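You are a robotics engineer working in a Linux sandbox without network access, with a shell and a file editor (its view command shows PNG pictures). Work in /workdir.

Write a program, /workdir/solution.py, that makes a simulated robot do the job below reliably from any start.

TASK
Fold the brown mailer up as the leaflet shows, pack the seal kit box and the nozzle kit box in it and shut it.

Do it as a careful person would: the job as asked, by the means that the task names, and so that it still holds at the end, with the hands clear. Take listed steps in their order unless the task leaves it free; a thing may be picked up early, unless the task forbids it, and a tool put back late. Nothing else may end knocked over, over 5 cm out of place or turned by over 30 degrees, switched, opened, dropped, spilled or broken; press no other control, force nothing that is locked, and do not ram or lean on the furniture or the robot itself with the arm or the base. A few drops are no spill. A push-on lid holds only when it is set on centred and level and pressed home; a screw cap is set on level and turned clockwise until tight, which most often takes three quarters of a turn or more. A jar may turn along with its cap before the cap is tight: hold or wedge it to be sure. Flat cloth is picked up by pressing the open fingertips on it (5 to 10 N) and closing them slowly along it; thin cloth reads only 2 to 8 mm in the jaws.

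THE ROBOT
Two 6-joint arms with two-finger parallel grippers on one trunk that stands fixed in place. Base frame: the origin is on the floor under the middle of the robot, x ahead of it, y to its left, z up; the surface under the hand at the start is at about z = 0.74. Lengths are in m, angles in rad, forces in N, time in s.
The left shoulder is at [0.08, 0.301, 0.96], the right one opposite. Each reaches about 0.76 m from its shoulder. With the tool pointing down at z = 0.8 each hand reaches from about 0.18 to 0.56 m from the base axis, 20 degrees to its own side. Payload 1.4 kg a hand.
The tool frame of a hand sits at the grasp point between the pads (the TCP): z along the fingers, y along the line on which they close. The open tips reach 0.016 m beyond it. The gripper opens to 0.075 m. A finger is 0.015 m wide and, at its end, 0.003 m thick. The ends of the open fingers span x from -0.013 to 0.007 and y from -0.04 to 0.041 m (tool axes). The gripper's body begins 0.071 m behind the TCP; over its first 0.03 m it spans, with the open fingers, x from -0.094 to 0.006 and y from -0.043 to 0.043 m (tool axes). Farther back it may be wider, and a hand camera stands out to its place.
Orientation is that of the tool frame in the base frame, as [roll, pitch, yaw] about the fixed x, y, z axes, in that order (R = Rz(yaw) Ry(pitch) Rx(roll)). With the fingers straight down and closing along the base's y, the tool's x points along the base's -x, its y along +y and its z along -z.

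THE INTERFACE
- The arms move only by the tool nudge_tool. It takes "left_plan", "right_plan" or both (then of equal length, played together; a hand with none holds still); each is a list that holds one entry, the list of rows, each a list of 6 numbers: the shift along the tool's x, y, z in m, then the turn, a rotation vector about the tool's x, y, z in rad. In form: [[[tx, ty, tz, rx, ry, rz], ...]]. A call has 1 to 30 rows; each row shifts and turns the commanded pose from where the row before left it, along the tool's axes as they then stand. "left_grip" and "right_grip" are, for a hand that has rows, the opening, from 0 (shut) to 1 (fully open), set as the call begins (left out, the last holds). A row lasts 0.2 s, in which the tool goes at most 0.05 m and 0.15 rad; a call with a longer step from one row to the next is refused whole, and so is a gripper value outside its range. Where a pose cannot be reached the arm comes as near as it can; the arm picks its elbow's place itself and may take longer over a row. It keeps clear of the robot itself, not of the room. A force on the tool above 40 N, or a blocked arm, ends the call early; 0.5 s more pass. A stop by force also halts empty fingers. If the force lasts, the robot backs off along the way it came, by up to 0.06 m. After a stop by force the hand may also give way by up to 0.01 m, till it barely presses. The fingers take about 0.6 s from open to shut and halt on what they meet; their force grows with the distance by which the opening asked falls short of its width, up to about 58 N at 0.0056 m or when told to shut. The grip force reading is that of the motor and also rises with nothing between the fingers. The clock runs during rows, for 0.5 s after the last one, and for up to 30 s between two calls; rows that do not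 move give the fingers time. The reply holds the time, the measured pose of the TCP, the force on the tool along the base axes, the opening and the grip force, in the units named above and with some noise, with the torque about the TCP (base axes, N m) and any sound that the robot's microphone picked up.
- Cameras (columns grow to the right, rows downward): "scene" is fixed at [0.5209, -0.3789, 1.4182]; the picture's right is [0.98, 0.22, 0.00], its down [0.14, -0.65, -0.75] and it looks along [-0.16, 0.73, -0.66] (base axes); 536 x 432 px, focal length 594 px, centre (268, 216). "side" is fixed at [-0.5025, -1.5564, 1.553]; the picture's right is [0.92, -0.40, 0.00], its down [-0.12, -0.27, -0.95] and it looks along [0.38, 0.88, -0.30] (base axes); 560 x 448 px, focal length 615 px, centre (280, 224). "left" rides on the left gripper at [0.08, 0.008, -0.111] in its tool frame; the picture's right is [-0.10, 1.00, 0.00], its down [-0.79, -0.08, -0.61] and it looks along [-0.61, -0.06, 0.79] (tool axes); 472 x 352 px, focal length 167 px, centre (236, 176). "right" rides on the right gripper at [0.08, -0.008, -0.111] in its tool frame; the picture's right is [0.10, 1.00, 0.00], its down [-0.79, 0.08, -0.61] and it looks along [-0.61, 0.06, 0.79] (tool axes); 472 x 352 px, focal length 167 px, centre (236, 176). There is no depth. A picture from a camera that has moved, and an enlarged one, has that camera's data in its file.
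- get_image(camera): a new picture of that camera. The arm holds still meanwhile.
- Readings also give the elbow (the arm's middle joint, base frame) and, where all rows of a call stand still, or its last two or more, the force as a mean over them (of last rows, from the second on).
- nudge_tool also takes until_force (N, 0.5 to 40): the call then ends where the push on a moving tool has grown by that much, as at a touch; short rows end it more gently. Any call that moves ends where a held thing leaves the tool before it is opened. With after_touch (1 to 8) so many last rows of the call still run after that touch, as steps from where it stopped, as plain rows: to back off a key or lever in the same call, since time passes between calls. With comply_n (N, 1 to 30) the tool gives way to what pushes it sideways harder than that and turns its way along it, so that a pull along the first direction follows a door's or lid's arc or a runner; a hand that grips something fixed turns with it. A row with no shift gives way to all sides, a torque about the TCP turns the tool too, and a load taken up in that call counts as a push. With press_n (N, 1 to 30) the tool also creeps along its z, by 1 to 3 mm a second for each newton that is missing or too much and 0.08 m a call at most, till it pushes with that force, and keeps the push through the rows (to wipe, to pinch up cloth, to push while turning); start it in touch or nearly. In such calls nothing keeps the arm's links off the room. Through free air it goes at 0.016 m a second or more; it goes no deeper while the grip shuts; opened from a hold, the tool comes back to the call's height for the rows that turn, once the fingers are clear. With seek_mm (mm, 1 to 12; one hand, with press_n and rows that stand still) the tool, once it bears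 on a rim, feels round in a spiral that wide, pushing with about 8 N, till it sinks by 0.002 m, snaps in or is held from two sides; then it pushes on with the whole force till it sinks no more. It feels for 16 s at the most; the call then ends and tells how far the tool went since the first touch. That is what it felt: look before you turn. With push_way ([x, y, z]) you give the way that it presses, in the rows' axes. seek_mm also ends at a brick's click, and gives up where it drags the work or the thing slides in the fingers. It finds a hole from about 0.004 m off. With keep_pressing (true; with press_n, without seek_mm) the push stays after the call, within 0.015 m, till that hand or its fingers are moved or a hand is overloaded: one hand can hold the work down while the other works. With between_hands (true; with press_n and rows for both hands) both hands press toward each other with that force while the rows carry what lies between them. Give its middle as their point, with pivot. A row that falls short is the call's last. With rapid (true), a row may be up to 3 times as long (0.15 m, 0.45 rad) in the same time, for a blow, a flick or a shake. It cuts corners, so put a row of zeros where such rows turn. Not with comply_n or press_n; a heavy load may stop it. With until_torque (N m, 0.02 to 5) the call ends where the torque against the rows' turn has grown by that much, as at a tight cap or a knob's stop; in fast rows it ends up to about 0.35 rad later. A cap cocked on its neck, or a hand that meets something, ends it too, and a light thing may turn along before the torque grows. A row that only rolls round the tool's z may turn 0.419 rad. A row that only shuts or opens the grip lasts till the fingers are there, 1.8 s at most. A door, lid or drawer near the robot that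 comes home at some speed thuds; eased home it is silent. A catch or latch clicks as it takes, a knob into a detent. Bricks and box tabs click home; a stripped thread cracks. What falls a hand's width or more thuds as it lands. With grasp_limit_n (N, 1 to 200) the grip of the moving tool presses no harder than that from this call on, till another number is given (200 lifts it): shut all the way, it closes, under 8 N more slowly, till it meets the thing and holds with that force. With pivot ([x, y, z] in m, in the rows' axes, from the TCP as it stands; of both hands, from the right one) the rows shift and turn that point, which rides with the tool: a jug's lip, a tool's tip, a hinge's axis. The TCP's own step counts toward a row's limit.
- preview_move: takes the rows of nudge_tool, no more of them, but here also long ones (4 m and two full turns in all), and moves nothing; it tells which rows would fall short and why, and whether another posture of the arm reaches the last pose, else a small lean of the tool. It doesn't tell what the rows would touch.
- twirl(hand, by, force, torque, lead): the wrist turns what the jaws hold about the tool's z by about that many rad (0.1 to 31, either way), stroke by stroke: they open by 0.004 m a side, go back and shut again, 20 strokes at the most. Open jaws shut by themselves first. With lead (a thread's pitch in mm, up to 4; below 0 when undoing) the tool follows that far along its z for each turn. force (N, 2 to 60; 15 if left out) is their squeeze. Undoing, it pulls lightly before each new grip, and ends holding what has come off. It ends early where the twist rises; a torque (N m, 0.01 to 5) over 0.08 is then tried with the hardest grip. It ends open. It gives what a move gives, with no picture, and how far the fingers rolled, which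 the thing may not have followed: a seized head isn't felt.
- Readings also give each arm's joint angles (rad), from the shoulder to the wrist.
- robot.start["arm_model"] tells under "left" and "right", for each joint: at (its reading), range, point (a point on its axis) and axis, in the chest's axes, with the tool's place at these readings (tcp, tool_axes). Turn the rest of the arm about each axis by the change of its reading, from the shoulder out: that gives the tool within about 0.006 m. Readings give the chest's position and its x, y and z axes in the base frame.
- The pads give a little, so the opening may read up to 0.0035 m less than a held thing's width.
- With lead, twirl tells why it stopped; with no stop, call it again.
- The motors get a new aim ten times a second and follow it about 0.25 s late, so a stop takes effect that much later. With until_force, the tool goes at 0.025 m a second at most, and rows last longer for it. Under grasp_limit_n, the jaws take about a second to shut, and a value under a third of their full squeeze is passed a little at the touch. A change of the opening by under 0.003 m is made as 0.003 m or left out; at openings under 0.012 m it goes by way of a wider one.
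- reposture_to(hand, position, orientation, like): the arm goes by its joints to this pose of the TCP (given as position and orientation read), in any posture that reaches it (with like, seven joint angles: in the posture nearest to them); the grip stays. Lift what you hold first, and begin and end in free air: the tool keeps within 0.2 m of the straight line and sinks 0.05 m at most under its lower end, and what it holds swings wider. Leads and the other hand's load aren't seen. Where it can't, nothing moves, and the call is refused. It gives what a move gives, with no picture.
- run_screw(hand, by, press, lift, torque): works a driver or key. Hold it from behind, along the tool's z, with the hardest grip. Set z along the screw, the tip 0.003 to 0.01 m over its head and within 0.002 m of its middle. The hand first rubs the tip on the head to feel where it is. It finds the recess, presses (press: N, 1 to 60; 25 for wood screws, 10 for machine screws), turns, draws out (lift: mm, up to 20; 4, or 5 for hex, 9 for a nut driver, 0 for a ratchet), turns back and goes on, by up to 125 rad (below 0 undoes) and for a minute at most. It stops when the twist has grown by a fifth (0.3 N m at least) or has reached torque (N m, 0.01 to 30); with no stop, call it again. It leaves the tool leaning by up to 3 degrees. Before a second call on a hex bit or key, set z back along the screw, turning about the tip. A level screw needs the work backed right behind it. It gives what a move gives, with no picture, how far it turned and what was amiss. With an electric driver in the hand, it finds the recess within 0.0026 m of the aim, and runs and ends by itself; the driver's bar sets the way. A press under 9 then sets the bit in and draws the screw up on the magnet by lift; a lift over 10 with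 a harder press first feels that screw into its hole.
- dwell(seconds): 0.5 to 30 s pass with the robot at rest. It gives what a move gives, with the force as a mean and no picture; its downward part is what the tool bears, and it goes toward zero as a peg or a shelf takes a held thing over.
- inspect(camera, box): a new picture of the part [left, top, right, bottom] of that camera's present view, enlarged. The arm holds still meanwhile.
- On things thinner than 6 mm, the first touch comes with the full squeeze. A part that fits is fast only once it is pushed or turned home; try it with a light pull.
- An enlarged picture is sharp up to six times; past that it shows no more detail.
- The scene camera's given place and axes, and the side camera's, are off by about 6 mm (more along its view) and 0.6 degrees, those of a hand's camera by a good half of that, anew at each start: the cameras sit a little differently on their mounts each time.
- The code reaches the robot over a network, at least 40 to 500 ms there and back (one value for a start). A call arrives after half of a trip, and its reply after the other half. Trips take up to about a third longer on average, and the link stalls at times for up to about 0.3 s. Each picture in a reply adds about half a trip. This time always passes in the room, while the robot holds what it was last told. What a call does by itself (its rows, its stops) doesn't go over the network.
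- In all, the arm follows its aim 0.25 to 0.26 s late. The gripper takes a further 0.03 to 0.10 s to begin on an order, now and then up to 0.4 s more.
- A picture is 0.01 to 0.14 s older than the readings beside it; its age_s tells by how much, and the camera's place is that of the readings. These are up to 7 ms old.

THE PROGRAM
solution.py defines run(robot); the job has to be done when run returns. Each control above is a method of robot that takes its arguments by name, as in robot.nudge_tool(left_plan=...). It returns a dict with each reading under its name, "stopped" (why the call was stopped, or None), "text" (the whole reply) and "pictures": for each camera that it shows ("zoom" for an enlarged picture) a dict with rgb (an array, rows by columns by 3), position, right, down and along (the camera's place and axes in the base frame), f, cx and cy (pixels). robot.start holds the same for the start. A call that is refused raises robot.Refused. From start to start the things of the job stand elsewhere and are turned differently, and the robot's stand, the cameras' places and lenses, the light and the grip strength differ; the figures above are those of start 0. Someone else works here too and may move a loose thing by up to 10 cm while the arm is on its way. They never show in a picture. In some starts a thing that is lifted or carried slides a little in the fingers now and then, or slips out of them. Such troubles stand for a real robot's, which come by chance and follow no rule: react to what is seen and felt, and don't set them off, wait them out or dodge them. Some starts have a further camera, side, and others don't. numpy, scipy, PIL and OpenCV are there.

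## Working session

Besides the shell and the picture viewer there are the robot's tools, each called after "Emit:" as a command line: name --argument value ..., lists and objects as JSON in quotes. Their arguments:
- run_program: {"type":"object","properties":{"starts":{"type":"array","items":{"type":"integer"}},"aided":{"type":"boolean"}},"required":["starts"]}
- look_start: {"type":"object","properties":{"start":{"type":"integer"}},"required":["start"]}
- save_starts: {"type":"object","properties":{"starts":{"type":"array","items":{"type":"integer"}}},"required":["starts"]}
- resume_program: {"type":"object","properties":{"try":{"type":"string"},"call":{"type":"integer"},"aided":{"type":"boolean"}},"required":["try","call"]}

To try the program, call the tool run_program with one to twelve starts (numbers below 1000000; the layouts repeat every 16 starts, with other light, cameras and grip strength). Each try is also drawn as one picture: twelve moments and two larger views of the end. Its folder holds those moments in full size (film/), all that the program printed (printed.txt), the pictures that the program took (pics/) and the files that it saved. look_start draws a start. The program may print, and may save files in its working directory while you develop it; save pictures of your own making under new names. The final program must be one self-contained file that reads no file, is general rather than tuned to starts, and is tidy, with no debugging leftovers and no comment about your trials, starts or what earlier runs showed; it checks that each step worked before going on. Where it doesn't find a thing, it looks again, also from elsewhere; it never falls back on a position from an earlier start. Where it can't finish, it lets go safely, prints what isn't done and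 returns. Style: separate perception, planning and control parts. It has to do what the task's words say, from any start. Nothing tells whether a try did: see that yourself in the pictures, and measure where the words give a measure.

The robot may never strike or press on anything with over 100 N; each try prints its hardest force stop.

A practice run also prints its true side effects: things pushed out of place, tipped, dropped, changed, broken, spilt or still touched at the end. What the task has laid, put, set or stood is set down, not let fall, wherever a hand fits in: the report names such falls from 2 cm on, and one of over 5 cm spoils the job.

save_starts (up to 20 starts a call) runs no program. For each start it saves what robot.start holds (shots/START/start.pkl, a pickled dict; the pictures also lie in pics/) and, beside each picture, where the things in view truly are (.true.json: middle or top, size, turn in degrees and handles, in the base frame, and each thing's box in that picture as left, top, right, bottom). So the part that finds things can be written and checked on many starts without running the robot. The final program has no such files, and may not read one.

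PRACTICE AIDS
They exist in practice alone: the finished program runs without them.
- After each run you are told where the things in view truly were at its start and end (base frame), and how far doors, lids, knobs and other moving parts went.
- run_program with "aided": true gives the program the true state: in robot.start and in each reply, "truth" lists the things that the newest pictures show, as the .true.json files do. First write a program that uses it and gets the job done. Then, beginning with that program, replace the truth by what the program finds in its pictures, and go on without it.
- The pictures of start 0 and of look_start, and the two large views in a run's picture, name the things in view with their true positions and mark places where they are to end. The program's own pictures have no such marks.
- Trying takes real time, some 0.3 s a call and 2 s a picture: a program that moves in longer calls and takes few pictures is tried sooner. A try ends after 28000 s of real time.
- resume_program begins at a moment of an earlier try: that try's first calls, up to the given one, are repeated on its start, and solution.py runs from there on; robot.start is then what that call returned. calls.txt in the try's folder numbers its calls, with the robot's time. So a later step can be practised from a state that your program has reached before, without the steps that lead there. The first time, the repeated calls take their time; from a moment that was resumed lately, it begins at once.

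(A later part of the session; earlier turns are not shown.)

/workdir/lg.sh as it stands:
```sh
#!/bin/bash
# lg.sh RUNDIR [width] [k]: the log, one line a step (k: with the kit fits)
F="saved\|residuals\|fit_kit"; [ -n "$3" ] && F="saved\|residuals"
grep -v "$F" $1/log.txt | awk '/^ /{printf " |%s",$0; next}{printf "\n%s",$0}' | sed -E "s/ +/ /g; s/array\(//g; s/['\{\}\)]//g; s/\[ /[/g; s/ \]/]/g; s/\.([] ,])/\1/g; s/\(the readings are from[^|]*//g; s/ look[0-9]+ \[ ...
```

```bash
cd /workdir && ./lg.sh runs/093_start84 600 | head -40; ls runs/093_start84 | head -50; cat dev/harness.py
```

```text
blank [347.5 317.5 -126] 0.92 [scene, left]
survey took 123.79 sim 150.8
moved [0.3 0.2 -0.3]
frame [-5.9 4.1 1.1]
seal kit box error [-0.5 1.3] -0.6
nozzle kit box error [-1 -0.9] -0.1 | places 29 29 tried 1 rough 0.33 best 0.85 raising the front flap
MOVE [346.1 319.1 -123.9] [346.1 319.1 -123.9]
STEP raising the front flap left 0.6 spot=-40.0 flip=-1.0 pitch=15.0 lean=51.0 | [78] rest 0 w0 68.3 w 48.5 L err[3.8 1 -8.5] w48.5 
TROUBLE the front flap did not come up | [81] trouble L err[1.2 -0.8 -0.4] w74.5 dM=[0.8 1.2 0.3] front=12 | @88 ag=0.98/752 dM=[0.3 1.1 0.1] front=10 
STEP raising the front flap left 1.0 spot=40.0 flip=-1.0 pitch=-5.0 lean=51.0 | [97] rest 10 w0 64.9 w 57.8 L err[-0.2 -3 -3.3] w57.8 | [102] rest 30 w0 59.8 w 46.8 L err[0.7 -1.4 -1.9] w46.8 | [107] rest 43 w0 48.7 w 2.7 L err[0.4 5.8 -13.8] w2.7 | @116 ag=0.99/798 dM=[-2 4.1 -0] front=85 | places 551 260 tried 10 rough 8.28 best 12.15 creasing the front wall
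MOVE [351.4 317.6 -123.9] [400 360 30]
STEP moving the mailer left 1.5 x=-50.0 flip=1.0 pitch=30.0 | [126] part L err[-0.2 4.2 3.6] w2.5 | [127] part L err[-1.7 4.3 3.6] w2.5 | [128] eased L err[-1 3.2 2.4] w2.9 | @137 ag=0.95/825 dM=[1.6 5.8 0.1] front=71 back=3 lid=-3 lo=4 li=-2 ro=5 rt=-4 ri=-4 ro+5 rt-4 ri-4
TROUBLE no arm can move the mailer | @143 ag=0.95/822 dM=[0.1 0.1 0] ri=-6 li-4 ro+6 rt-4 ri-6
STEP raising the tuck flap left 0.1 spot=35.0 flip=-1.0 pitch=0.0 lean=51.0 | [153] rest 0 w0 63.2 w 42.0 L err[2.1 -5.2 -8.4] w42.0 
TROUBLE the tuck flap did not come up | [156] trouble L err[-0.7 -0 3] w75.0 dM=[-1 -8.7 -0.3] back=-0 lid=0 | @164 ag=0.93/778 dM=[-1.3 -8.3 -0.4] lo=3 ro=4 ri-5
STEP raising the tuck flap left 0.1 spot=35.0 flip=1.0 pitch=0.0 lean=51.0 | [173] rest 1 w0 60.7 w 52.9 L err[-3.6 -2.7 -5.7] w52.9 | [178] rest 17 w0 54.4 w 52.3 L err[-2.8 -3.7 -3.9] w52.3 | [183] rest 37 w0 54.0 w 43.5 L err[-2.6 -1.4 1] w43.5 | [189] rest 54 w0 43.9 w 15.5 L err[-2.9 -5 -1.6] w15.5 | @198 ag=0.96/744 dM=[0 -20.4 -0.2] tuck=75 ri-4 | places 715 377 tried 12 rough 6.57 best 9.6 raising the back wall
MOVE [277.9 322.7 -100.1] [360 320 -110]
TROUBLE no arm can move the mailer | @203 ag=0.97/747 dM=[-0.1 0 -0] ri-4 | places 727 355 tried 7 rough 7.49 best 9.53 raising the back wall
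MOVE [278 322.8 -100.2] [360 320 -110]
TROUBLE no arm can move the mailer | @206 ag=0.96/745 dM=[-0 0 -0] | places 727 355 tried 5 rough 7.81 best 9.57 raising the back wall
MOVE [278 322.8 -100.2] [360 320 -110]
TROUBLE no arm can move the mailer | @209 ag=0.96/746 dM=[-0 0 -0] | places 726 355 tried 4 rough 7.36 best 9.5 raising the back wall
MOVE [278 322.9 -100.2] [360 320 -110]
TROUBLE no arm can move the mailer | @212 ag=0.96/745 dM=[-0 0 -0] ri-4 | places 727 355 tried 6 rough 7.22 best 9.5 raising the back wall
MOVE [278 322.9 -100.2] [360 320 -110]
TROUBLE no arm can move the mailer | @215 ag=0.97/747 dM=[-0 0 -0] ri-4 | places 726 355 tried 5 rough 7.73 best 9.44 raising the back wall
MOVE [278 322.9 -100.2] [360 320 -110]
TROUBLE no arm can move the mailer | @218 ag=0.96/747 dM=[0 0 0] li-4 ri-4 | places 726 355 tried 6 rough 7.3 best 9.31 raising the back wall
MOVE [278.1 322.9 -100.2] [360 360 -120]
TROUBLE no arm can move the mailer | @221 ag=0.97/748 dM=[-0 0 -0] li-4 | places 726 355 tried 3 rough 7.75 best 9.41 raising the back wall
MOVE [278.1 322.9 -100.2] [380 340 -120]
TROUBLE no arm can move the mailer | @224 ag=0.96/745 dM=[0 -0 0] li-4 ri-4 | places 716 355 tried 6 rough 7.11 best 9.43 raising the back wall
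MOVE [278.1 322.9 -100.2] [360 320 -110]
TROUBLE no arm can move the mailer | @227 ag=0.97/745 dM=[-0 0 0] li-4 ri-4 | places 715 350 tried 6 rough 6.59 best 9.39 raising the back wall
MOVE [278.1 322.9 -100.2] [360 320 -110]
TROUBLE no arm can move the mailer | @230 ag=0.96/746 dM=[-0 0 -0] li-4 ri-4 | places 727 355 tried 7 rough 7.05 best 9.41 raising the back wall
MOVE [278.1 322.9 -100.2] [380 340 -120]
TROUBLE no arm can move the mailer | @233 ag=0.97/749 dM=[0 -0 0] li-4 ri-5 | places 726 355 tried 7 rough 7.05 best 9.44 raising the back wall
MOVE [278.1 322.9 -100.2] [360 320 -110]
00.st
01.st
02.st
calls.txt
film
film.png
log.txt
look00.pkl
look01.pkl
look02.pkl
look03.pkl
look04.pkl
look05.pkl
look06.pkl
look07.pkl
look08.pkl
look09.pkl
look10.pkl
look11.pkl
look12.pkl
look13.pkl
look14.pkl
look15.pkl
look16.pkl
look17.pkl
look18.pkl
look19.pkl
look20.pkl
look21.pkl
look22.pkl
look23.pkl
look24.pkl
look25.pkl
pics
printed.txt
s000.png
s001.png
solution.py
# ---------------- development harness ----------------
import pickle,base64,zlib,time,traceback
np.set_printoptions(precision=1,suppress=True,linewidth=200,legacy='1.25')
LOG=open('log.txt','w')
def log(*a): print(*[round(float(x),2) if isinstance(x,(float,np.floating)) else x for x in a],file=LOG,flush=True)
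TNAME={'front wall':'front','back wall':'back','lid':'lid','tuck flap':'tuck'}
for _s in SIDES: TNAME.update({f'{_s} front ear':f'{_s} front ear',f'{_s} back ear':f'{_s} back ear',f'{_s} outer wall':f'{_s} outer',f'{_s} wall top':f'{_s} top',f'{_s} inner wall':f'{_s} inner',f'{_s} lid wing':f'{_s} wing'})
def short(n): return ''.join(w[0] for w in n.split()) if ' ' in n else n
def xyw(M): return np.r_[place_of(M)[:2],yaw_of(M)]
class Dev:
    T=np.eye(4); n=0; k=0; things={}; tilt=0; cams={}; truth=[]; aided=False; watch=(); step=None; passed=0; looks=0; angles={}; dry=False; t0=time.time(); use_truth=True; stop=99
_call=Arms.call
def call(self,name,**kw):
    r=_call(self,name,**kw); Dev.n+=1
    if r['pictures'] if 'pictures' in r else False: Dev.truth=Dev.truth+r.get('truth',[])
    extra=[l for l in r['text'].split('\n') if not l.startswith(('time','left_','right_','chest','stops so','head pan')) and 'joints allow' not in l]
    if extra and name in('nudge_tool','dwell'): log('   !',Dev.n,' | '.join(extra)[:200])
    return r
Arms.call=call
def absorb(truth,scene):
    pts={};M=None
    for t in truth:
        n=t['name']
        if n=='brown mailer': M=t
        elif n[13:] in TNAME: p=TNAME[n[13:]]; scene.angles[p]=t['now']; pts[p]=np.array(t['pivot'])*1000
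        elif 'mailer' not in n and 'centre' in t: Dev.things[n if 'kit' in n else n+str(np.round(t['centre'][:2],2))]=t
    Dev.seen=set(pts)
    if M is None: return
    def known(p): return p=='floor' or p in pts and known(PANELS[p].parent)
    pts=[(p,v) for p,v in pts.items() if known(p) and 'ear' not in p and 'wing' not in p]
    P=panel_poses(scene.angles); Dev.tilt=M['tilt']
    A=np.array([[0,0,0]]+[apply(P[p],PANELS[p].pivot) for p,_ in pts]); B=np.array([np.array(M['centre'])*1000]+[b for _,b in pts])
    x=least_squares(lambda x:np.r_[(apply(on_table(*x),A)-B)[:,:2].ravel(),wrap(x[2]-M['yaw'])],[*B[0,:2],M['yaw']],loss='soft_l1').x
    scene.mailer=Dev.T@on_table(*x)
def true_kit(n):
    t=Dev.things[n]; return Dev.T@on_table(*np.array(t['centre'][:2])*1000,t['yaw'])
def true_scene(scene):
    s=Scene(scene.mailer,dict(scene.angles),None); absorb(Dev.truth,s); return s
def changes(s,since):
    D=inverse(since.mailer)@s.mailer
    return f'dM={xyw(D)} '+(f'tilt={Dev.tilt} ' if Dev.tilt>1 else '')+' '.join(f'{short(k)}={v:.0f}' for k,v in s.angles.items() if abs(v-Dev.angles.get(k,0))>1.9)
_view=Eyes.view
def view(self,name,points=None,spread=None):
    v=_view(self,name,points,spread); v.name=name; return v
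Eyes.view=view
_init=View.__init__
def vinit(self,picture,*a): _init(self,picture,*a); self.picture={k:picture[k] for k in('rgb','f','cx','cy')}
View.__init__=vinit
def dump(views,**kw):
    pickle.dump(dict(views=[({**v.picture,'rgb':cv2.imencode('.png',v.picture['rgb'])[1]},v.camera,v.spread,v.name) for v in views],**kw),open(f'look{Dev.looks:02d}.pkl','wb')); Dev.looks+=1
def report(self,views,guesses,loose,fit):
    sc=self.scene; s=Scene(fit.mailer,fit.angles,None); out=''
    if Dev.aided:
        t=true_scene(s); e=xyw(inverse(t.mailer)@s.mailer); out=f'ERR {e} '+' '.join(f'{short(k)}{v-t.angles[k]:+.0f}' for k,v in s.angles.items() if abs(v-t.angles[k])>3.5); Dev.truth=[]
    dump(views,guesses=guesses,loose=loose,step=Dev.step); Dev.tilt=0
    log(f'   look{Dev.looks-1} [{Dev.n}] t={time.time()-Dev.t0:.0f} ag={fit.agreement:.2f}/{fit.count}',changes(s,sc),out); Dev.angles=dict(s.angles)
_views=Job.views
def views(self,points=None): Dev.truth=[]; return _views(self,points)
Job.views=views
def snap(self,lab,cams=('scene',),c=None,half=None):
    Dev.truth=[]; P=card_points(self.scene.angles); c=(P.min(0)+P.max(0))/2 if c is None else c; half=half or np.ptp(P,axis=0).max()*.6
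    for cam in cams:
        if cam in HANDS: r=self.arms.call('get_image',camera=cam); im=r['pictures'][cam]['rgb']
        else:
            T,f,W,H=Dev.cams[cam]; d=apply(inverse(T)@self.scene.mailer,vec(*c)); u=vec(W,H)/2+f*d[:2]/d[2]; hw=f*half/d[2]
            r=self.arms.call('inspect',camera=cam,box=[int(max(0,u[0]-hw)),int(max(0,u[1]-hw*.8)),int(min(W,u[0]+hw)),int(min(H,u[1]+hw*.8))]); im=r['pictures']['zoom']['rgb']
        im=cv2.resize(im,(480,384),interpolation=cv2.INTER_AREA); cv2.putText(im,f'{Dev.n} {lab}',(4,18),0,.6,(255,255,0),2)
        cv2.imwrite(f's{Dev.k:03d}.png',im[...,::-1]); Dev.k+=1
def note(self,lab):
    if Dev.dry: return
    a=self.arms; Mi=inverse(self.scene.mailer); out=''
    if lab=='trouble' or any(w in Dev.step for w in Dev.watch):
        snap(self,lab,('side',) if 'side' in Dev.cams and Dev.side else ('scene',)); out=changes(true_scene(self.scene),self.scene) if Dev.aided else ''
    log(f'   [{Dev.n}]',lab,*[f"{h[0].upper()} err{Mi[:3,:3]@place_of(a.tool(h)-a.last[h].tool)} w{a.opening(h):.1f}" for h in HANDS if all(max(apart(a.last[h].tool,v[1]))>3 for v in self.lookouts.values())],out)
Dev.side=True
Hands.note=note
_attempt=Job.attempt
def attempt(self,step,choice): Dev.step=step.name; return _attempt(self,step,choice)
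Job.attempt=attempt
class Stop(Exception): pass
def passed(self,step):
    Dev.passed+=1; save(self,f'{Dev.passed:02d}')
    if Dev.passed>=Dev.stop: raise Stop()
Job.passed=passed
def save(self,name):
    a=self.arms; sc=self.scene
    pickle.dump(dict(dev={k:getattr(Dev,k) for k in('n','things','cams','T','passed','angles','aided','looks')},aim=a.aim,last={h:w.__dict__ for h,w in a.last.items()},models={h:m.__dict__ for h,m in a.models.items()},grips=a.grips,
        mailer=sc.mailer,angles=sc.angles,w={h:a.opening(h) for h in HANDS},ground=(sc.bare.heights.astype('f4'),sc.bare.table),
        kits=[(k.place,k in sc.kits) for k in self.kits],cam=self.eyes.scene_camera,casts={n:c.shares for n,c in self.eyes.casts.items()},lookouts=self.hands.lookouts,
        lenses={n:{**{k:p[k] for k in('f','cx','cy')},'rgb':p['rgb'].shape[:2]} for n,p in self.eyes.lenses.items()}),open(name+'.st','wb'))
    log('   saved',name,'call',Dev.n)
def restore(robot,d):
    a=Arms.__new__(Arms); a.robot,a.reading,a.clicks,a.grips,a.effort=robot,robot.start,0,d['grips'],1.
    for k,v in d['dev'].items(): setattr(Dev,k,v)
    a.aim=d['aim']; a.rests=dict.fromkeys(HANDS,0); a.last={h:Way(**w) for h,w in d['last'].items()}; a.models={}
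    for h,m in d['models'].items(): a.models[h]=ArmModel(h,None); a.models[h].__dict__.update(m)
    j=Job.__new__(Job); j.arms=a; j.eyes=Eyes.__new__(Eyes); j.eyes.arms,j.eyes.scene_camera=a,d['cam']; j.eyes.casts={n:Cast() for n in d['lenses']}
    for n,s in d.get('casts',{}).items(): j.eyes.casts[n].shares=s
    j.eyes.lenses={n:{**p,'rgb':np.zeros(p['rgb'],bool)} for n,p in d['lenses'].items()}
    j.kits=kit_boxes(); j.to_do=[0]*40; j.placed,j.lies_flat=None,True
    for k,(p,_) in zip(j.kits,d['kits']): k.place=p
    j.scene=Scene(d['mailer'],d['angles'],Ground(*d['ground']),[k for k,(_,out) in zip(j.kits,d['kits']) if out])
    j.hands=Hands(a,j.eyes,j.scene); j.hands.lookouts=d['lookouts']
    if 'left_position' not in a.reading: a.wait(.5)
    return j
def setup(robot):
    if STATE: return restore(robot,pickle.loads(zlib.decompress(base64.b64decode(STATE))))
    j=Job(robot); t=time.time(); Dev.aided='truth' in robot.start
    Dev.cams={k:(picture_pose(p),p['f'],p['rgb'].shape[1],p['rgb'].shape[0]) for k,p in robot.start['pictures'].items() if k not in HANDS}
    j.survey(); log('survey took',time.time()-t,'sim',j.arms.reading['time'])
    if Dev.aided:
        s=Scene(None,{},None); absorb(robot.start['truth'],s); first=s.mailer; absorb(Dev.truth[-60:],s); log('moved',xyw(s.mailer)-xyw(first))
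        Dev.T=j.scene.mailer@inverse(s.mailer); log('frame',xyw(j.scene.mailer)-xyw(s.mailer))
        for k in j.kits:
            if k.name in Dev.things: e=xyw(inverse(true_kit(k.name))@k.place); log(k.name,'error',e[:2],wrap(e[2],180))
    save(j,'00')
    return j
def whole(j):
    skip=Dev.passed
    for stage in stages(j.kits):
        if skip<len(stage): j.work(stage[skip:])
        skip=max(skip-len(stage),0)
    log('FINISHED')
    if not Dev.dry: snap(j.hands,'end',('scene',)); s=true_scene(j.scene); log('END',*[f'{short(k)}={s.angles[k]:.0f}' for k in CREASES if k in Dev.seen])
def run(robot):
    j=None
    try: j=setup(robot); main(j)
    except Stop: log('stopped')
    except Exception as e: log('ABORT',traceback.format_exc()[-900:] if not isinstance(e,Trouble) else e)
    log('took',time.time()-Dev.t0)
```

```bash
cd /workdir && ./lg.sh runs/093_start82 700 | tail -n 32 | cut -c1-900
```

```text
STEP raising the tuck flap right 2.7 spot=35.0 flip=1.0 pitch=30.0 lean=51.0 | [150] rest 3 w0 65.8 w 53.4 R err[6.1 5.7 -5.1] w53.4 | [155] rest 18 w0 63.5 w 50.2 R err[4.4 2.1 -0.8] w50.2 | [160] rest 38 w0 60.6 w 43.8 R err[4.3 5 4] w43.8 | [166] rest 56 w0 42.3 w 2.3 R err[4.2 -2.3 -3.9] w2.3 | @175 ag=0.98/852 dM=[-1 -11.4 -0.9] tuck=85 
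STEP raising the back wall left 4.4 x=0.0 flip=-1.0 pitch=0.0 lean=0.0 | [190] farthest L err[-1.7 -6.5 -2.4] w2.0 R err[0.3 3.8 -3.7] w0.0 | @203 ag=0.86/695 dM=[-2 -2.9 1.1] back=80 lid=8 tuck=2 rbe=-2 rw=-1 rw+10 | @206 ag=0.92/737 dM=[-0.2 0 0] rw=-11 
STEP creasing the front wall left 1.7 spot=[-60 -104] follow=0.0 | [221] held L err[-4.1 1.8 -2.7] w0.0 R err[1.7 -4.9 -2.5] w0.0 | @232 ag=0.93/772 dM=[-0.1 1.1 -0] front=88 lfe=-12 rfe=-10 
STEP creasing the back wall right 1.3 spot=[60 104] follow=0.0 | [246] held L err[-4.4 -1.7 -4.8] w0.0 R err[2.6 1.5 -3.8] w0.0 | @256 ag=0.95/803 dM=[0.2 -0.3 -0.2] back=86 tuck=-5 lbe=-7 rbe=-8 | places 789 7 tried 7 rough 22.53 best 50.54 rolling in the left side wall
MOVE [309.7 148.4 -110.6] [360 200 -80]
STEP moving the mailer left 0.1 x=-28.0 flip=-1.0 pitch=0.0 | [267] part L err[0.8 4.8 1.8] w2.6 | [268] part L err[0.5 -0.7 1.4] w2.6 | [269] eased L err[1.4 -0.9 1.4] w2.9 | @279 ag=0.97/932 dM=[-0.1 -0.3 -0.1] front=72 back=84 lo=2 
STEP folding the left back ear left 1.5 spot=[-122 70] follow=0.4 | [293] held L err[-0.7 5.3 4] w0.0 R err[4.2 -0.8 -3.1] w0.0 | @303 ag=0.96/925 dM=[-0.2 0.3 0] back=74 lbe=87 
STEP folding the right back ear right 1.3 spot=[122 63] follow=0.4 | [316] held L err[-6.1 -1.6 -3.5] w0.0 R err[-3.8 8 9.6] w0.0 | @326 ag=0.97/910 dM=[0.3 0 0] back=67 rbe=93 
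STEP folding the right front ear right 0.5 spot=[122 -63] follow=0.0 | [342] held L err[-2.2 -2.9 -2.9] w0.0 R err[-1.2 -5.7 3.5] w0.0 | @352 ag=0.98/892 dM=[-0.4 -0.2 0] front=76 rfe=92 
STEP folding the left front ear left 0.7 spot=[-122 -63] follow=0.0 | [365] held L err[0.4 -7.9 -0.2] w0.0 R err[4 -2.8 -2.7] w0.0 | @375 ag=0.99/847 dM=[-0 0.6 0] lfe=99 
STEP raising the left side wall left 0.1 x=28.0 flip=-1.0 pitch=0.0 | [388] part L err[-1.9 1.1 -0.2] w2.6 | [389] part L err[-1.2 1.1 2.6] w2.6 | [390] eased L err[-0.4 0.4 2.1] w2.9 | @398 ag=0.99/811 dM=[-2.4 1.5 0.2] front=89 lo=24 
STEP raising the right side wall left 0.8 x=28.0 flip=-1.0 pitch=-30.0 | [410] part L err[1.9 2 3.5] w2.6 | [411] part L err[0.8 1.9 3] w2.6 | [412] eased L err[0.4 0 2.4] w3.2 | @421 ag=0.98/796 dM=[1.8 1.9 0.2] ro=22 
STEP standing the back wall upright left 0.3 x=119.0 flip=1.0 pitch=-50.0 | [431] upright L err[1.2 2.8 3.1] w2.0 | @440 ag=0.97/802 dM=[-0.1 5.5 -1.2] back=88 
STEP rolling in the left side wall left 7.9 y=-6.0 flip=-1.0 pitch=-30.0 steep=1.0 | [464] 55 lead [-0.7 -2.8] L err[0.4 1.8 2.8] w75.1 R err[3 0.5 0.7] w2.6 | [468] 120 lead [-5.5 -5.1] L err[0.2 8.1 6.1] w51.3 R err[3.1 0.6 0.7] w2.6 | [471] 160 lead [-11.2 -8] L err[1 13.8 8.8] w27.8 R err[3.1 0.6 0.7] w2.6 | ! 474 stopped in row 2 (left hand: the held thing left the tool; the commanded pose is now the measured one | [476] pinched L err[1.1 13.4 8.6] w8.7 R err[3.4 1.1 0.5] w2.6 | ! 481 heard: click | [481] again L err[-0 -1.3 -0.4] w8.7 R err[3.3 1.1 0.5] w2.6 | [482] opened L err[0.7 0.4 0.9] w37.7 R err[3.4 1.2 0.5] w2.6 | [483] left L err[0.7 -0.9 -1.5] w37.7 R err[3.4 1.2 0.5] w2.6 |
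STEP locking the left side wall left 0.2 at=[5.1 2.3 0] | [504] pressed L err[-0.7 -8.8 -6.3] w0.0 | @511 ag=0.93/707 dM=[-0.4 -0.1 -0] lfe=90 lbe=90 lt-4
STEP rolling in the right side wall right 5.9 y=-6.0 flip=1.0 pitch=-30.0 steep=0.0 | [536] 55 lead [-13.7 -17.6] L err[-8.9 5.6 -0.9] w3.2 R err[15.9 26.1 23.3] w74.5 | [540] 120 lead [-9.4 -19.5] L err[-8.6 5.1 -0.8] w2.9 R err[-9.2 7.5 20.4] w50.5 | [543] 160 lead [-10 -21.3] L err[-8.7 4.9 -0.7] w2.9 R err[-10.9 11.3 21.6] w29.3 | ! 545 stopped in row 2 (right hand: the held thing left the tool; the commanded pose is now the measured one | [548] pinched L err[-7.9 7.2 -1.5] w2.6 R err[-9.3 16.4 22.9] w9.6 | [553] again L err[-6.1 6.5 -1.2] w2.6 R err[-11.5 -1.7 -2.3] w9.0 | settled left 5.22 1.3 | [560] rolled 0 clicks 0 roll [-1.1 0.1 0.2] R err[2.3 -3.5 -3.2] w9.0 | [561] rolled 3 clic
STEP locking the right side wall left 0.2 at=[-5.1 -2.3 0] | check 0.78 269 [0.1 2.2 0.1] | [593] pressed L err[0.9 -3.6 -5.2] w0.0 | @601 ag=0.95/714 dM=[-0.5 0.3 0.1] lt-4 | places 5635 5600 tried 10 rough 3.39 best 4.03 packing the seal kit box
MOVE [374.8 201.3 -81.3] [380 140 -60]
STEP moving the mailer left 0.1 x=28.0 flip=-1.0 pitch=0.0 | [614] part L err[0.3 2.5 3.8] w2.6 | [615] part L err[-1.1 3.5 3.7] w2.6 | [616] eased L err[-0.8 3.4 3.4] w2.9 | @626 ag=0.95/724 dM=[0.2 5.3 0] lt-4 rt+4
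STEP packing the seal kit box left 2.0 | [637] grasped L err[0.8 0.7 1.5] w47.6 | [641] over L err[1.8 0.3 1.4] w47.6 | [644] placed L err[1.9 -0.4 4.8] w47.6 | @652 ag=0.93/744 dM=[-0.6 3.7 0.2] lid=5 lt-4 | places 7005 7004 tried 4 rough 2.67 best 3.07 packing the nozzle kit box
MOVE [387.6 144.9 -59.8] [320 120 -40]
STEP moving the mailer left 0.1 x=-28.0 flip=-1.0 pitch=0.0 | [664] part L err[1.9 6.6 2.7] w2.6 | [665] part L err[-0.1 6.8 3.1] w2.6 | [666] eased L err[-0.1 6.9 3] w2.9 | @676 ag=0.93/656 dM=[1.1 9.2 -0.2] lt-4 li+4
STEP packing the nozzle kit box left 1.1 | [684] grasped L err[1.1 0.1 2.6] w41.5 | [687] over L err[1.2 -2.1 0.8] w41.5 | [690] placed L err[-1.3 -0.9 2] w41.5 | @698 ag=0.94/674 dM=[0.6 1.6 0.8] lt-4 | places 9077 4670 tried 21 rough 0.81 best 3.88 folding the right wing
MOVE [328.3 127.2 -39.3] [340 0 -80]
STEP moving the mailer left 0.1 x=-28.0 flip=-1.0 pitch=0.0 | [710] part L err[-0.4 0.7 2.8] w2.6 | [711] part L err[0 -0.3 3.1] w2.6 | [712] eased L err[0.2 -0.5 2.7] w2.9 | @721 ag=0.93/664 dM=[-1.7 1.8 1] front=87 li+4
STEP folding the left wing left 0.7 spot=[-119 156] follow=0.0 | [735] held L err[1.5 9.5 8.3] w0.0 R err[1 -1.1 1.5] w2.6 | @746 ag=0.89/659 dM=[0.2 -0.6 -0.6] front=90 lw=96 li+4
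STEP folding the right wing right 2.7 spot=[122 166] follow=0.2 | [760] held L err[0.9 -0.2 1.7] w2.6 R err[-0.3 5.1 7.3] w0.0 | @771 ag=0.92/636 dM=[-0.2 0.9 0] rw=96 li+4 | places 9766 7685 tried 1 rough 0.0 best 0.6 shutting the lid
MOVE [341.8 2 -79.6] [341.8 2 -79.6]
STEP shutting the lid left 0.1 x=0.0 flip=1.0 pitch=0.0 | [777] [5 -3] lag [0.6 -4] L err[0.9 -0.7 4] w49.6 | [778] [6 18] lag [-4.3 -5.2] L err[2.1 3.7 8.1] w55.4 | [779] [7 36] lag [-2.9 -3.7] L err[0.3 2.4 9.6] w55.7 | [780] [8 55] lag [-1.3 3.4] L err[0.7 1.2 2.6] w55.7 | [781] [11 72] lag [-1.1 0.3] L err[0.9 0.9 3.9] w55.4 | [782] [14 88] lag [2.8 0.5] L err[0.4 -2.8 3.2] w55.7 | [783] [17 103] lag [9.4 -0.1] L err[0.1 -9.3 3] w52.8 | [784] [20 114] lag [6.4 2.4] L err[1.8 -10.2 0.4] w45.2 | [785] [25 122] lag [7.9 3.2] L err[1.8 -13.8 -2.2] w40.3 | [786] [35 122] lag [7.4 9.6] L err[-0.8 -16.1 -10.9] w40.3 | [787] [45 122] lag [4.3 4.7] L err[-1.2 -15.4 -11.7] w40.3 | [788] [55 122] l
ABORT the mailer is not in sight
took 2060.12
```

```bash
cd /workdir && grep -n "STEP shutting" -A60 runs/093_start82/log.txt | cut -c1-220 | tail -n 60; ls runs/093_start82 runs/093_start82/film
```

```text
228:STEP shutting the lid left 0.1 x=0.0 flip=1.0 pitch=0.0
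229-   [777] [ 5. -3.] lag [ 0.6 -4. ] L err[ 0.9 -0.7  4. ] w49.6 
230-   [778] [ 6 18] lag [-4.3 -5.2] L err[2.1 3.7 8.1] w55.4 
231-   [779] [ 7 36] lag [-2.9 -3.7] L err[0.3 2.4 9.6] w55.7 
232-   [780] [ 8 55] lag [-1.3  3.4] L err[0.7 1.2 2.6] w55.7 
233-   [781] [11 72] lag [-1.1  0.3] L err[0.9 0.9 3.9] w55.4 
234-   [782] [14 88] lag [2.8 0.5] L err[ 0.4 -2.8  3.2] w55.7 
235-   [783] [ 17 103] lag [ 9.4 -0.1] L err[ 0.1 -9.3  3. ] w52.8 
236-   [784] [ 20 114] lag [6.4 2.4] L err[  1.8 -10.2   0.4] w45.2 
237-   [785] [ 25 122] lag [7.9 3.2] L err[  1.8 -13.8  -2.2] w40.3 
238-   [786] [ 35 122] lag [7.4 9.6] L err[ -0.8 -16.1 -10.9] w40.3 
239-   [787] [ 45 122] lag [4.3 4.7] L err[ -1.2 -15.4 -11.7] w40.3 
240-   [788] [ 55 122] lag [1. 4.] L err[ -2.9 -12.7 -13.7] w40.0 
241-   [789] [ 63 122] lag [1.4 9.1] L err[ -3.  -11.8 -12.2] w40.0 
242-   [790] [ 68 118] lag [0.7 7.6] L err[ -1.9 -10.1 -10.6] w40.0 
243-   [791] [ 70 101] lag [ 5.3 14.2] L err[ -3.6 -14.6 -14.9] w44.1 
244-   [792] [ 72 100] lag [ 3.4 11.2] L err[ -3.4 -13.8 -11.9] w48.1 
245-   [793] [75 98] lag [-0.2  9.1] L err[ -3.5 -10.2 -10. ] w53.9 
246-   [794] [79 96] lag [-1.8  6.8] L err[-1.7 -6.6 -8.1] w62.1 
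247-   [795] [85 92] lag [-4.9  5.4] L err[-1.  -0.6 -6.8] w70.2 
248-   [796] [92 88] lag [-5.1 -1.1] L err[-0.8  4.3 -1.2] w70.2 
249-   look54 [804] t=1999 ag=0.03/21 dM=[-54.4  16.1   6.6] lid=56 tuck=110 ERR [ 218.6 -181.6   -3.3] lid-12 tuck+108
250-   look55 [812] t=2016 ag=0.00/0 dM=[-2.8 48.5  8.1] lid=92 tuck=88 lw=91 rw=91 ERR [ 160.  -305.2    1.4] tuck+80 lw-6
251-   look56 [821] t=2029 ag=0.00/0 dM=[-31.9  59.2   7. ]  ERR [ 282.6 -456.9   22.1] lid+38 tuck+80 lw-6 rw-4
252-   look57 [828] t=2042 ag=0.00/0 dM=[-21.1 -65.4  -8.1]  ERR [ 605.3 -709.1   51.9] tuck+80 rw-4 rt+5
253-   look58 [835] t=2054 ag=0.00/0 dM=[-44.  -52.8  -8.1]  ERR [ 738.5 -687.2  -16.2] 
254-   ASKEW 0.03
255-ABORT the mailer is not in sight
256-took 2060.12
runs/093_start82:
00.st
01.st
02.st
03.st
04.st
05.st
06.st
07.st
08.st
09.st
10.st
11.st
12.st
13.st
14.st
15.st
16.st
17.st
18.st
19.st
20.st
21.st
22.st
calls.txt
film
film.png
log.txt
look00.pkl
look01.pkl
look02.pkl
look03.pkl
look04.pkl
look05.pkl
look06.pkl
look07.pkl
look08.pkl
look09.pkl
look10.pkl
look11.pkl
look12.pkl
look13.pkl
look14.pkl
look15.pkl
look16.pkl
look17.pkl
look18.pkl
look19.pkl
look20.pkl
look21.pkl
look22.pkl
look23.pkl
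look24.pkl
look25.pkl
look26.pkl
look27.pkl
look28.pkl
look29.pkl
look30.pkl
look31.pkl
look32.pkl
look33.pkl
look34.pkl
look35.pkl
look36.pkl
look37.pkl
look38.pkl
look39.pkl
look40.pkl
look41.pkl
look42.pkl
look43.pkl
look44.pkl
look45.pkl
look46.pkl
look47.pkl
look48.pkl
look49.pkl
look50.pkl
look51.pkl
look52.pkl
look53.pkl
look54.pkl
look55.pkl
look56.pkl
look57.pkl
look58.pkl
pics
printed.txt
s000.png
solution.py

runs/093_start82/film:
00_0s.png
01_80s.png
02_200s.png
03_360s.png
04_615s.png
05_763s.png
06_936s.png
07_1189s.png
08_1446s.png
09_1694s.png
10_1785s.png
11_1809s.png
```

View /workdir/runs/093_start82/film.png

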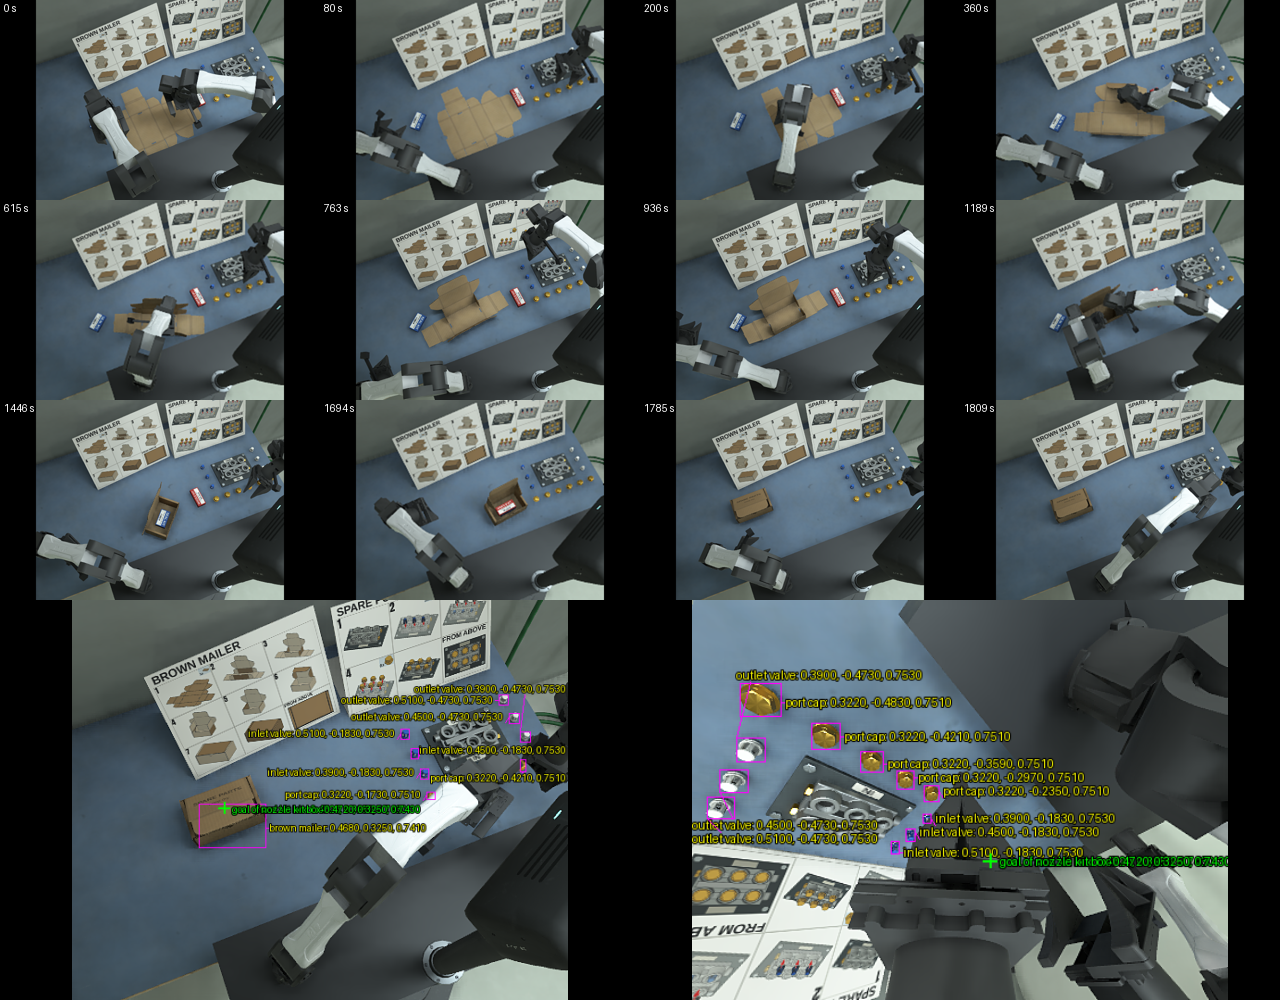

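```bash
cd /workdir && sed -n 770,812p runs/093_start82/calls.txt | cut -c1-160; ls runs/093_start82/pics | tail -n 22; cat runs/093_start82/printed.txt | tail -n 5
```

```text
770 1684.9 s inspect
771 1685.2 s inspect
772 1693.5 s nudge_tool
773 1698.9 s nudge_tool
774 1700.1 s nudge_tool
775 1700.3 s inspect
776 1700.5 s inspect
777 1702.2 s nudge_tool
778 1703.9 s nudge_tool
779 1705.6 s nudge_tool
780 1707.1 s nudge_tool
781 1708.8 s nudge_tool
782 1710.5 s nudge_tool
783 1712.7 s nudge_tool
784 1714.2 s nudge_tool
785 1715.5 s nudge_tool
786 1716.8 s nudge_tool
787 1718.1 s nudge_tool
788 1719.4 s nudge_tool
789 1720.9 s nudge_tool
790 1722.2 s nudge_tool
791 1723.8 s nudge_tool
792 1725.3 s nudge_tool
793 1726.7 s nudge_tool
794 1728.0 s nudge_tool
795 1729.3 s nudge_tool
796 1730.6 s nudge_tool
797 1731.7 s nudge_tool
798 1742.6 s dwell
799 1745.7 s nudge_tool
800 1747.9 s nudge_tool
801 1752.6 s nudge_tool
802 1752.8 s inspect
803 1753.0 s inspect
804 1753.3 s inspect
805 1754.6 s get_image
806 1754.9 s get_image
807 1755.2 s get_image
808 1764.7 s nudge_tool
809 1767.8 s nudge_tool
810 1768.0 s inspect
811 1768.3 s inspect
812 1768.6 s inspect
878_zoom.json
878_zoom.png
879_zoom.json
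879_zoom.png
880_scene.json
880_scene.png
881_left.json
881_left.png
882_right.json
882_right.png
884_zoom.json
884_zoom.png
885_zoom.json
885_zoom.png
886_zoom.json
886_zoom.png
887_scene.json
887_scene.png
888_left.json
888_left.png
889_right.json
889_right.png
raising the tuck flap: the tuck flap did not come up
```

```bash
cd /workdir && ls runs/093_start82/pics | grep png | awk -F_ '$1>=820 && $1<=865' | tr '\n' ' '; python3 - <<'E'
import cv2,glob,numpy as np
fs=sorted(f for f in glob.glob('/workdir/runs/093_start82/pics/*.png') if 825<=int(f.split('/')[-1].split('_')[0])<=860)
print(fs)
ims=[cv2.resize(cv2.imread(f),(420,330)) for f in fs][:12]
for i,f in zip(ims,fs): cv2.putText(i,f.split('/')[-1],(4,18),0,.6,(0,255,255),2)
ims+=[ims[0]*0]*(-len(ims)%3)
cv2.imwrite('/workdir/w/a.png',np.vstack([np.hstack(ims[i:i+3]) for i in range(0,len(ims),3)]))
E
```

```text
820_zoom.png 821_zoom.png 826_zoom.png 827_zoom.png 853_zoom.png 854_zoom.png 855_zoom.png 856_scene.png 857_left.png 858_right.png 861_zoom.png 862_zoom.png 863_zoom.png 864_scene.png 865_left.png ['/workdir/runs/093_start82/pics/826_zoom.png', '/workdir/runs/093_start82/pics/827_zoom.png', '/workdir/runs/093_start82/pics/853_zoom.png', '/workdir/runs/093_start82/pics/854_zoom.png', '/workdir/runs/093_start82/pics/855_zoom.png', '/workdir/runs/093_start82/pics/856_scene.png', '/workdir/runs/093_start82/pics/857_left.png', '/workdir/runs/093_start82/pics/858_right.png']
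```

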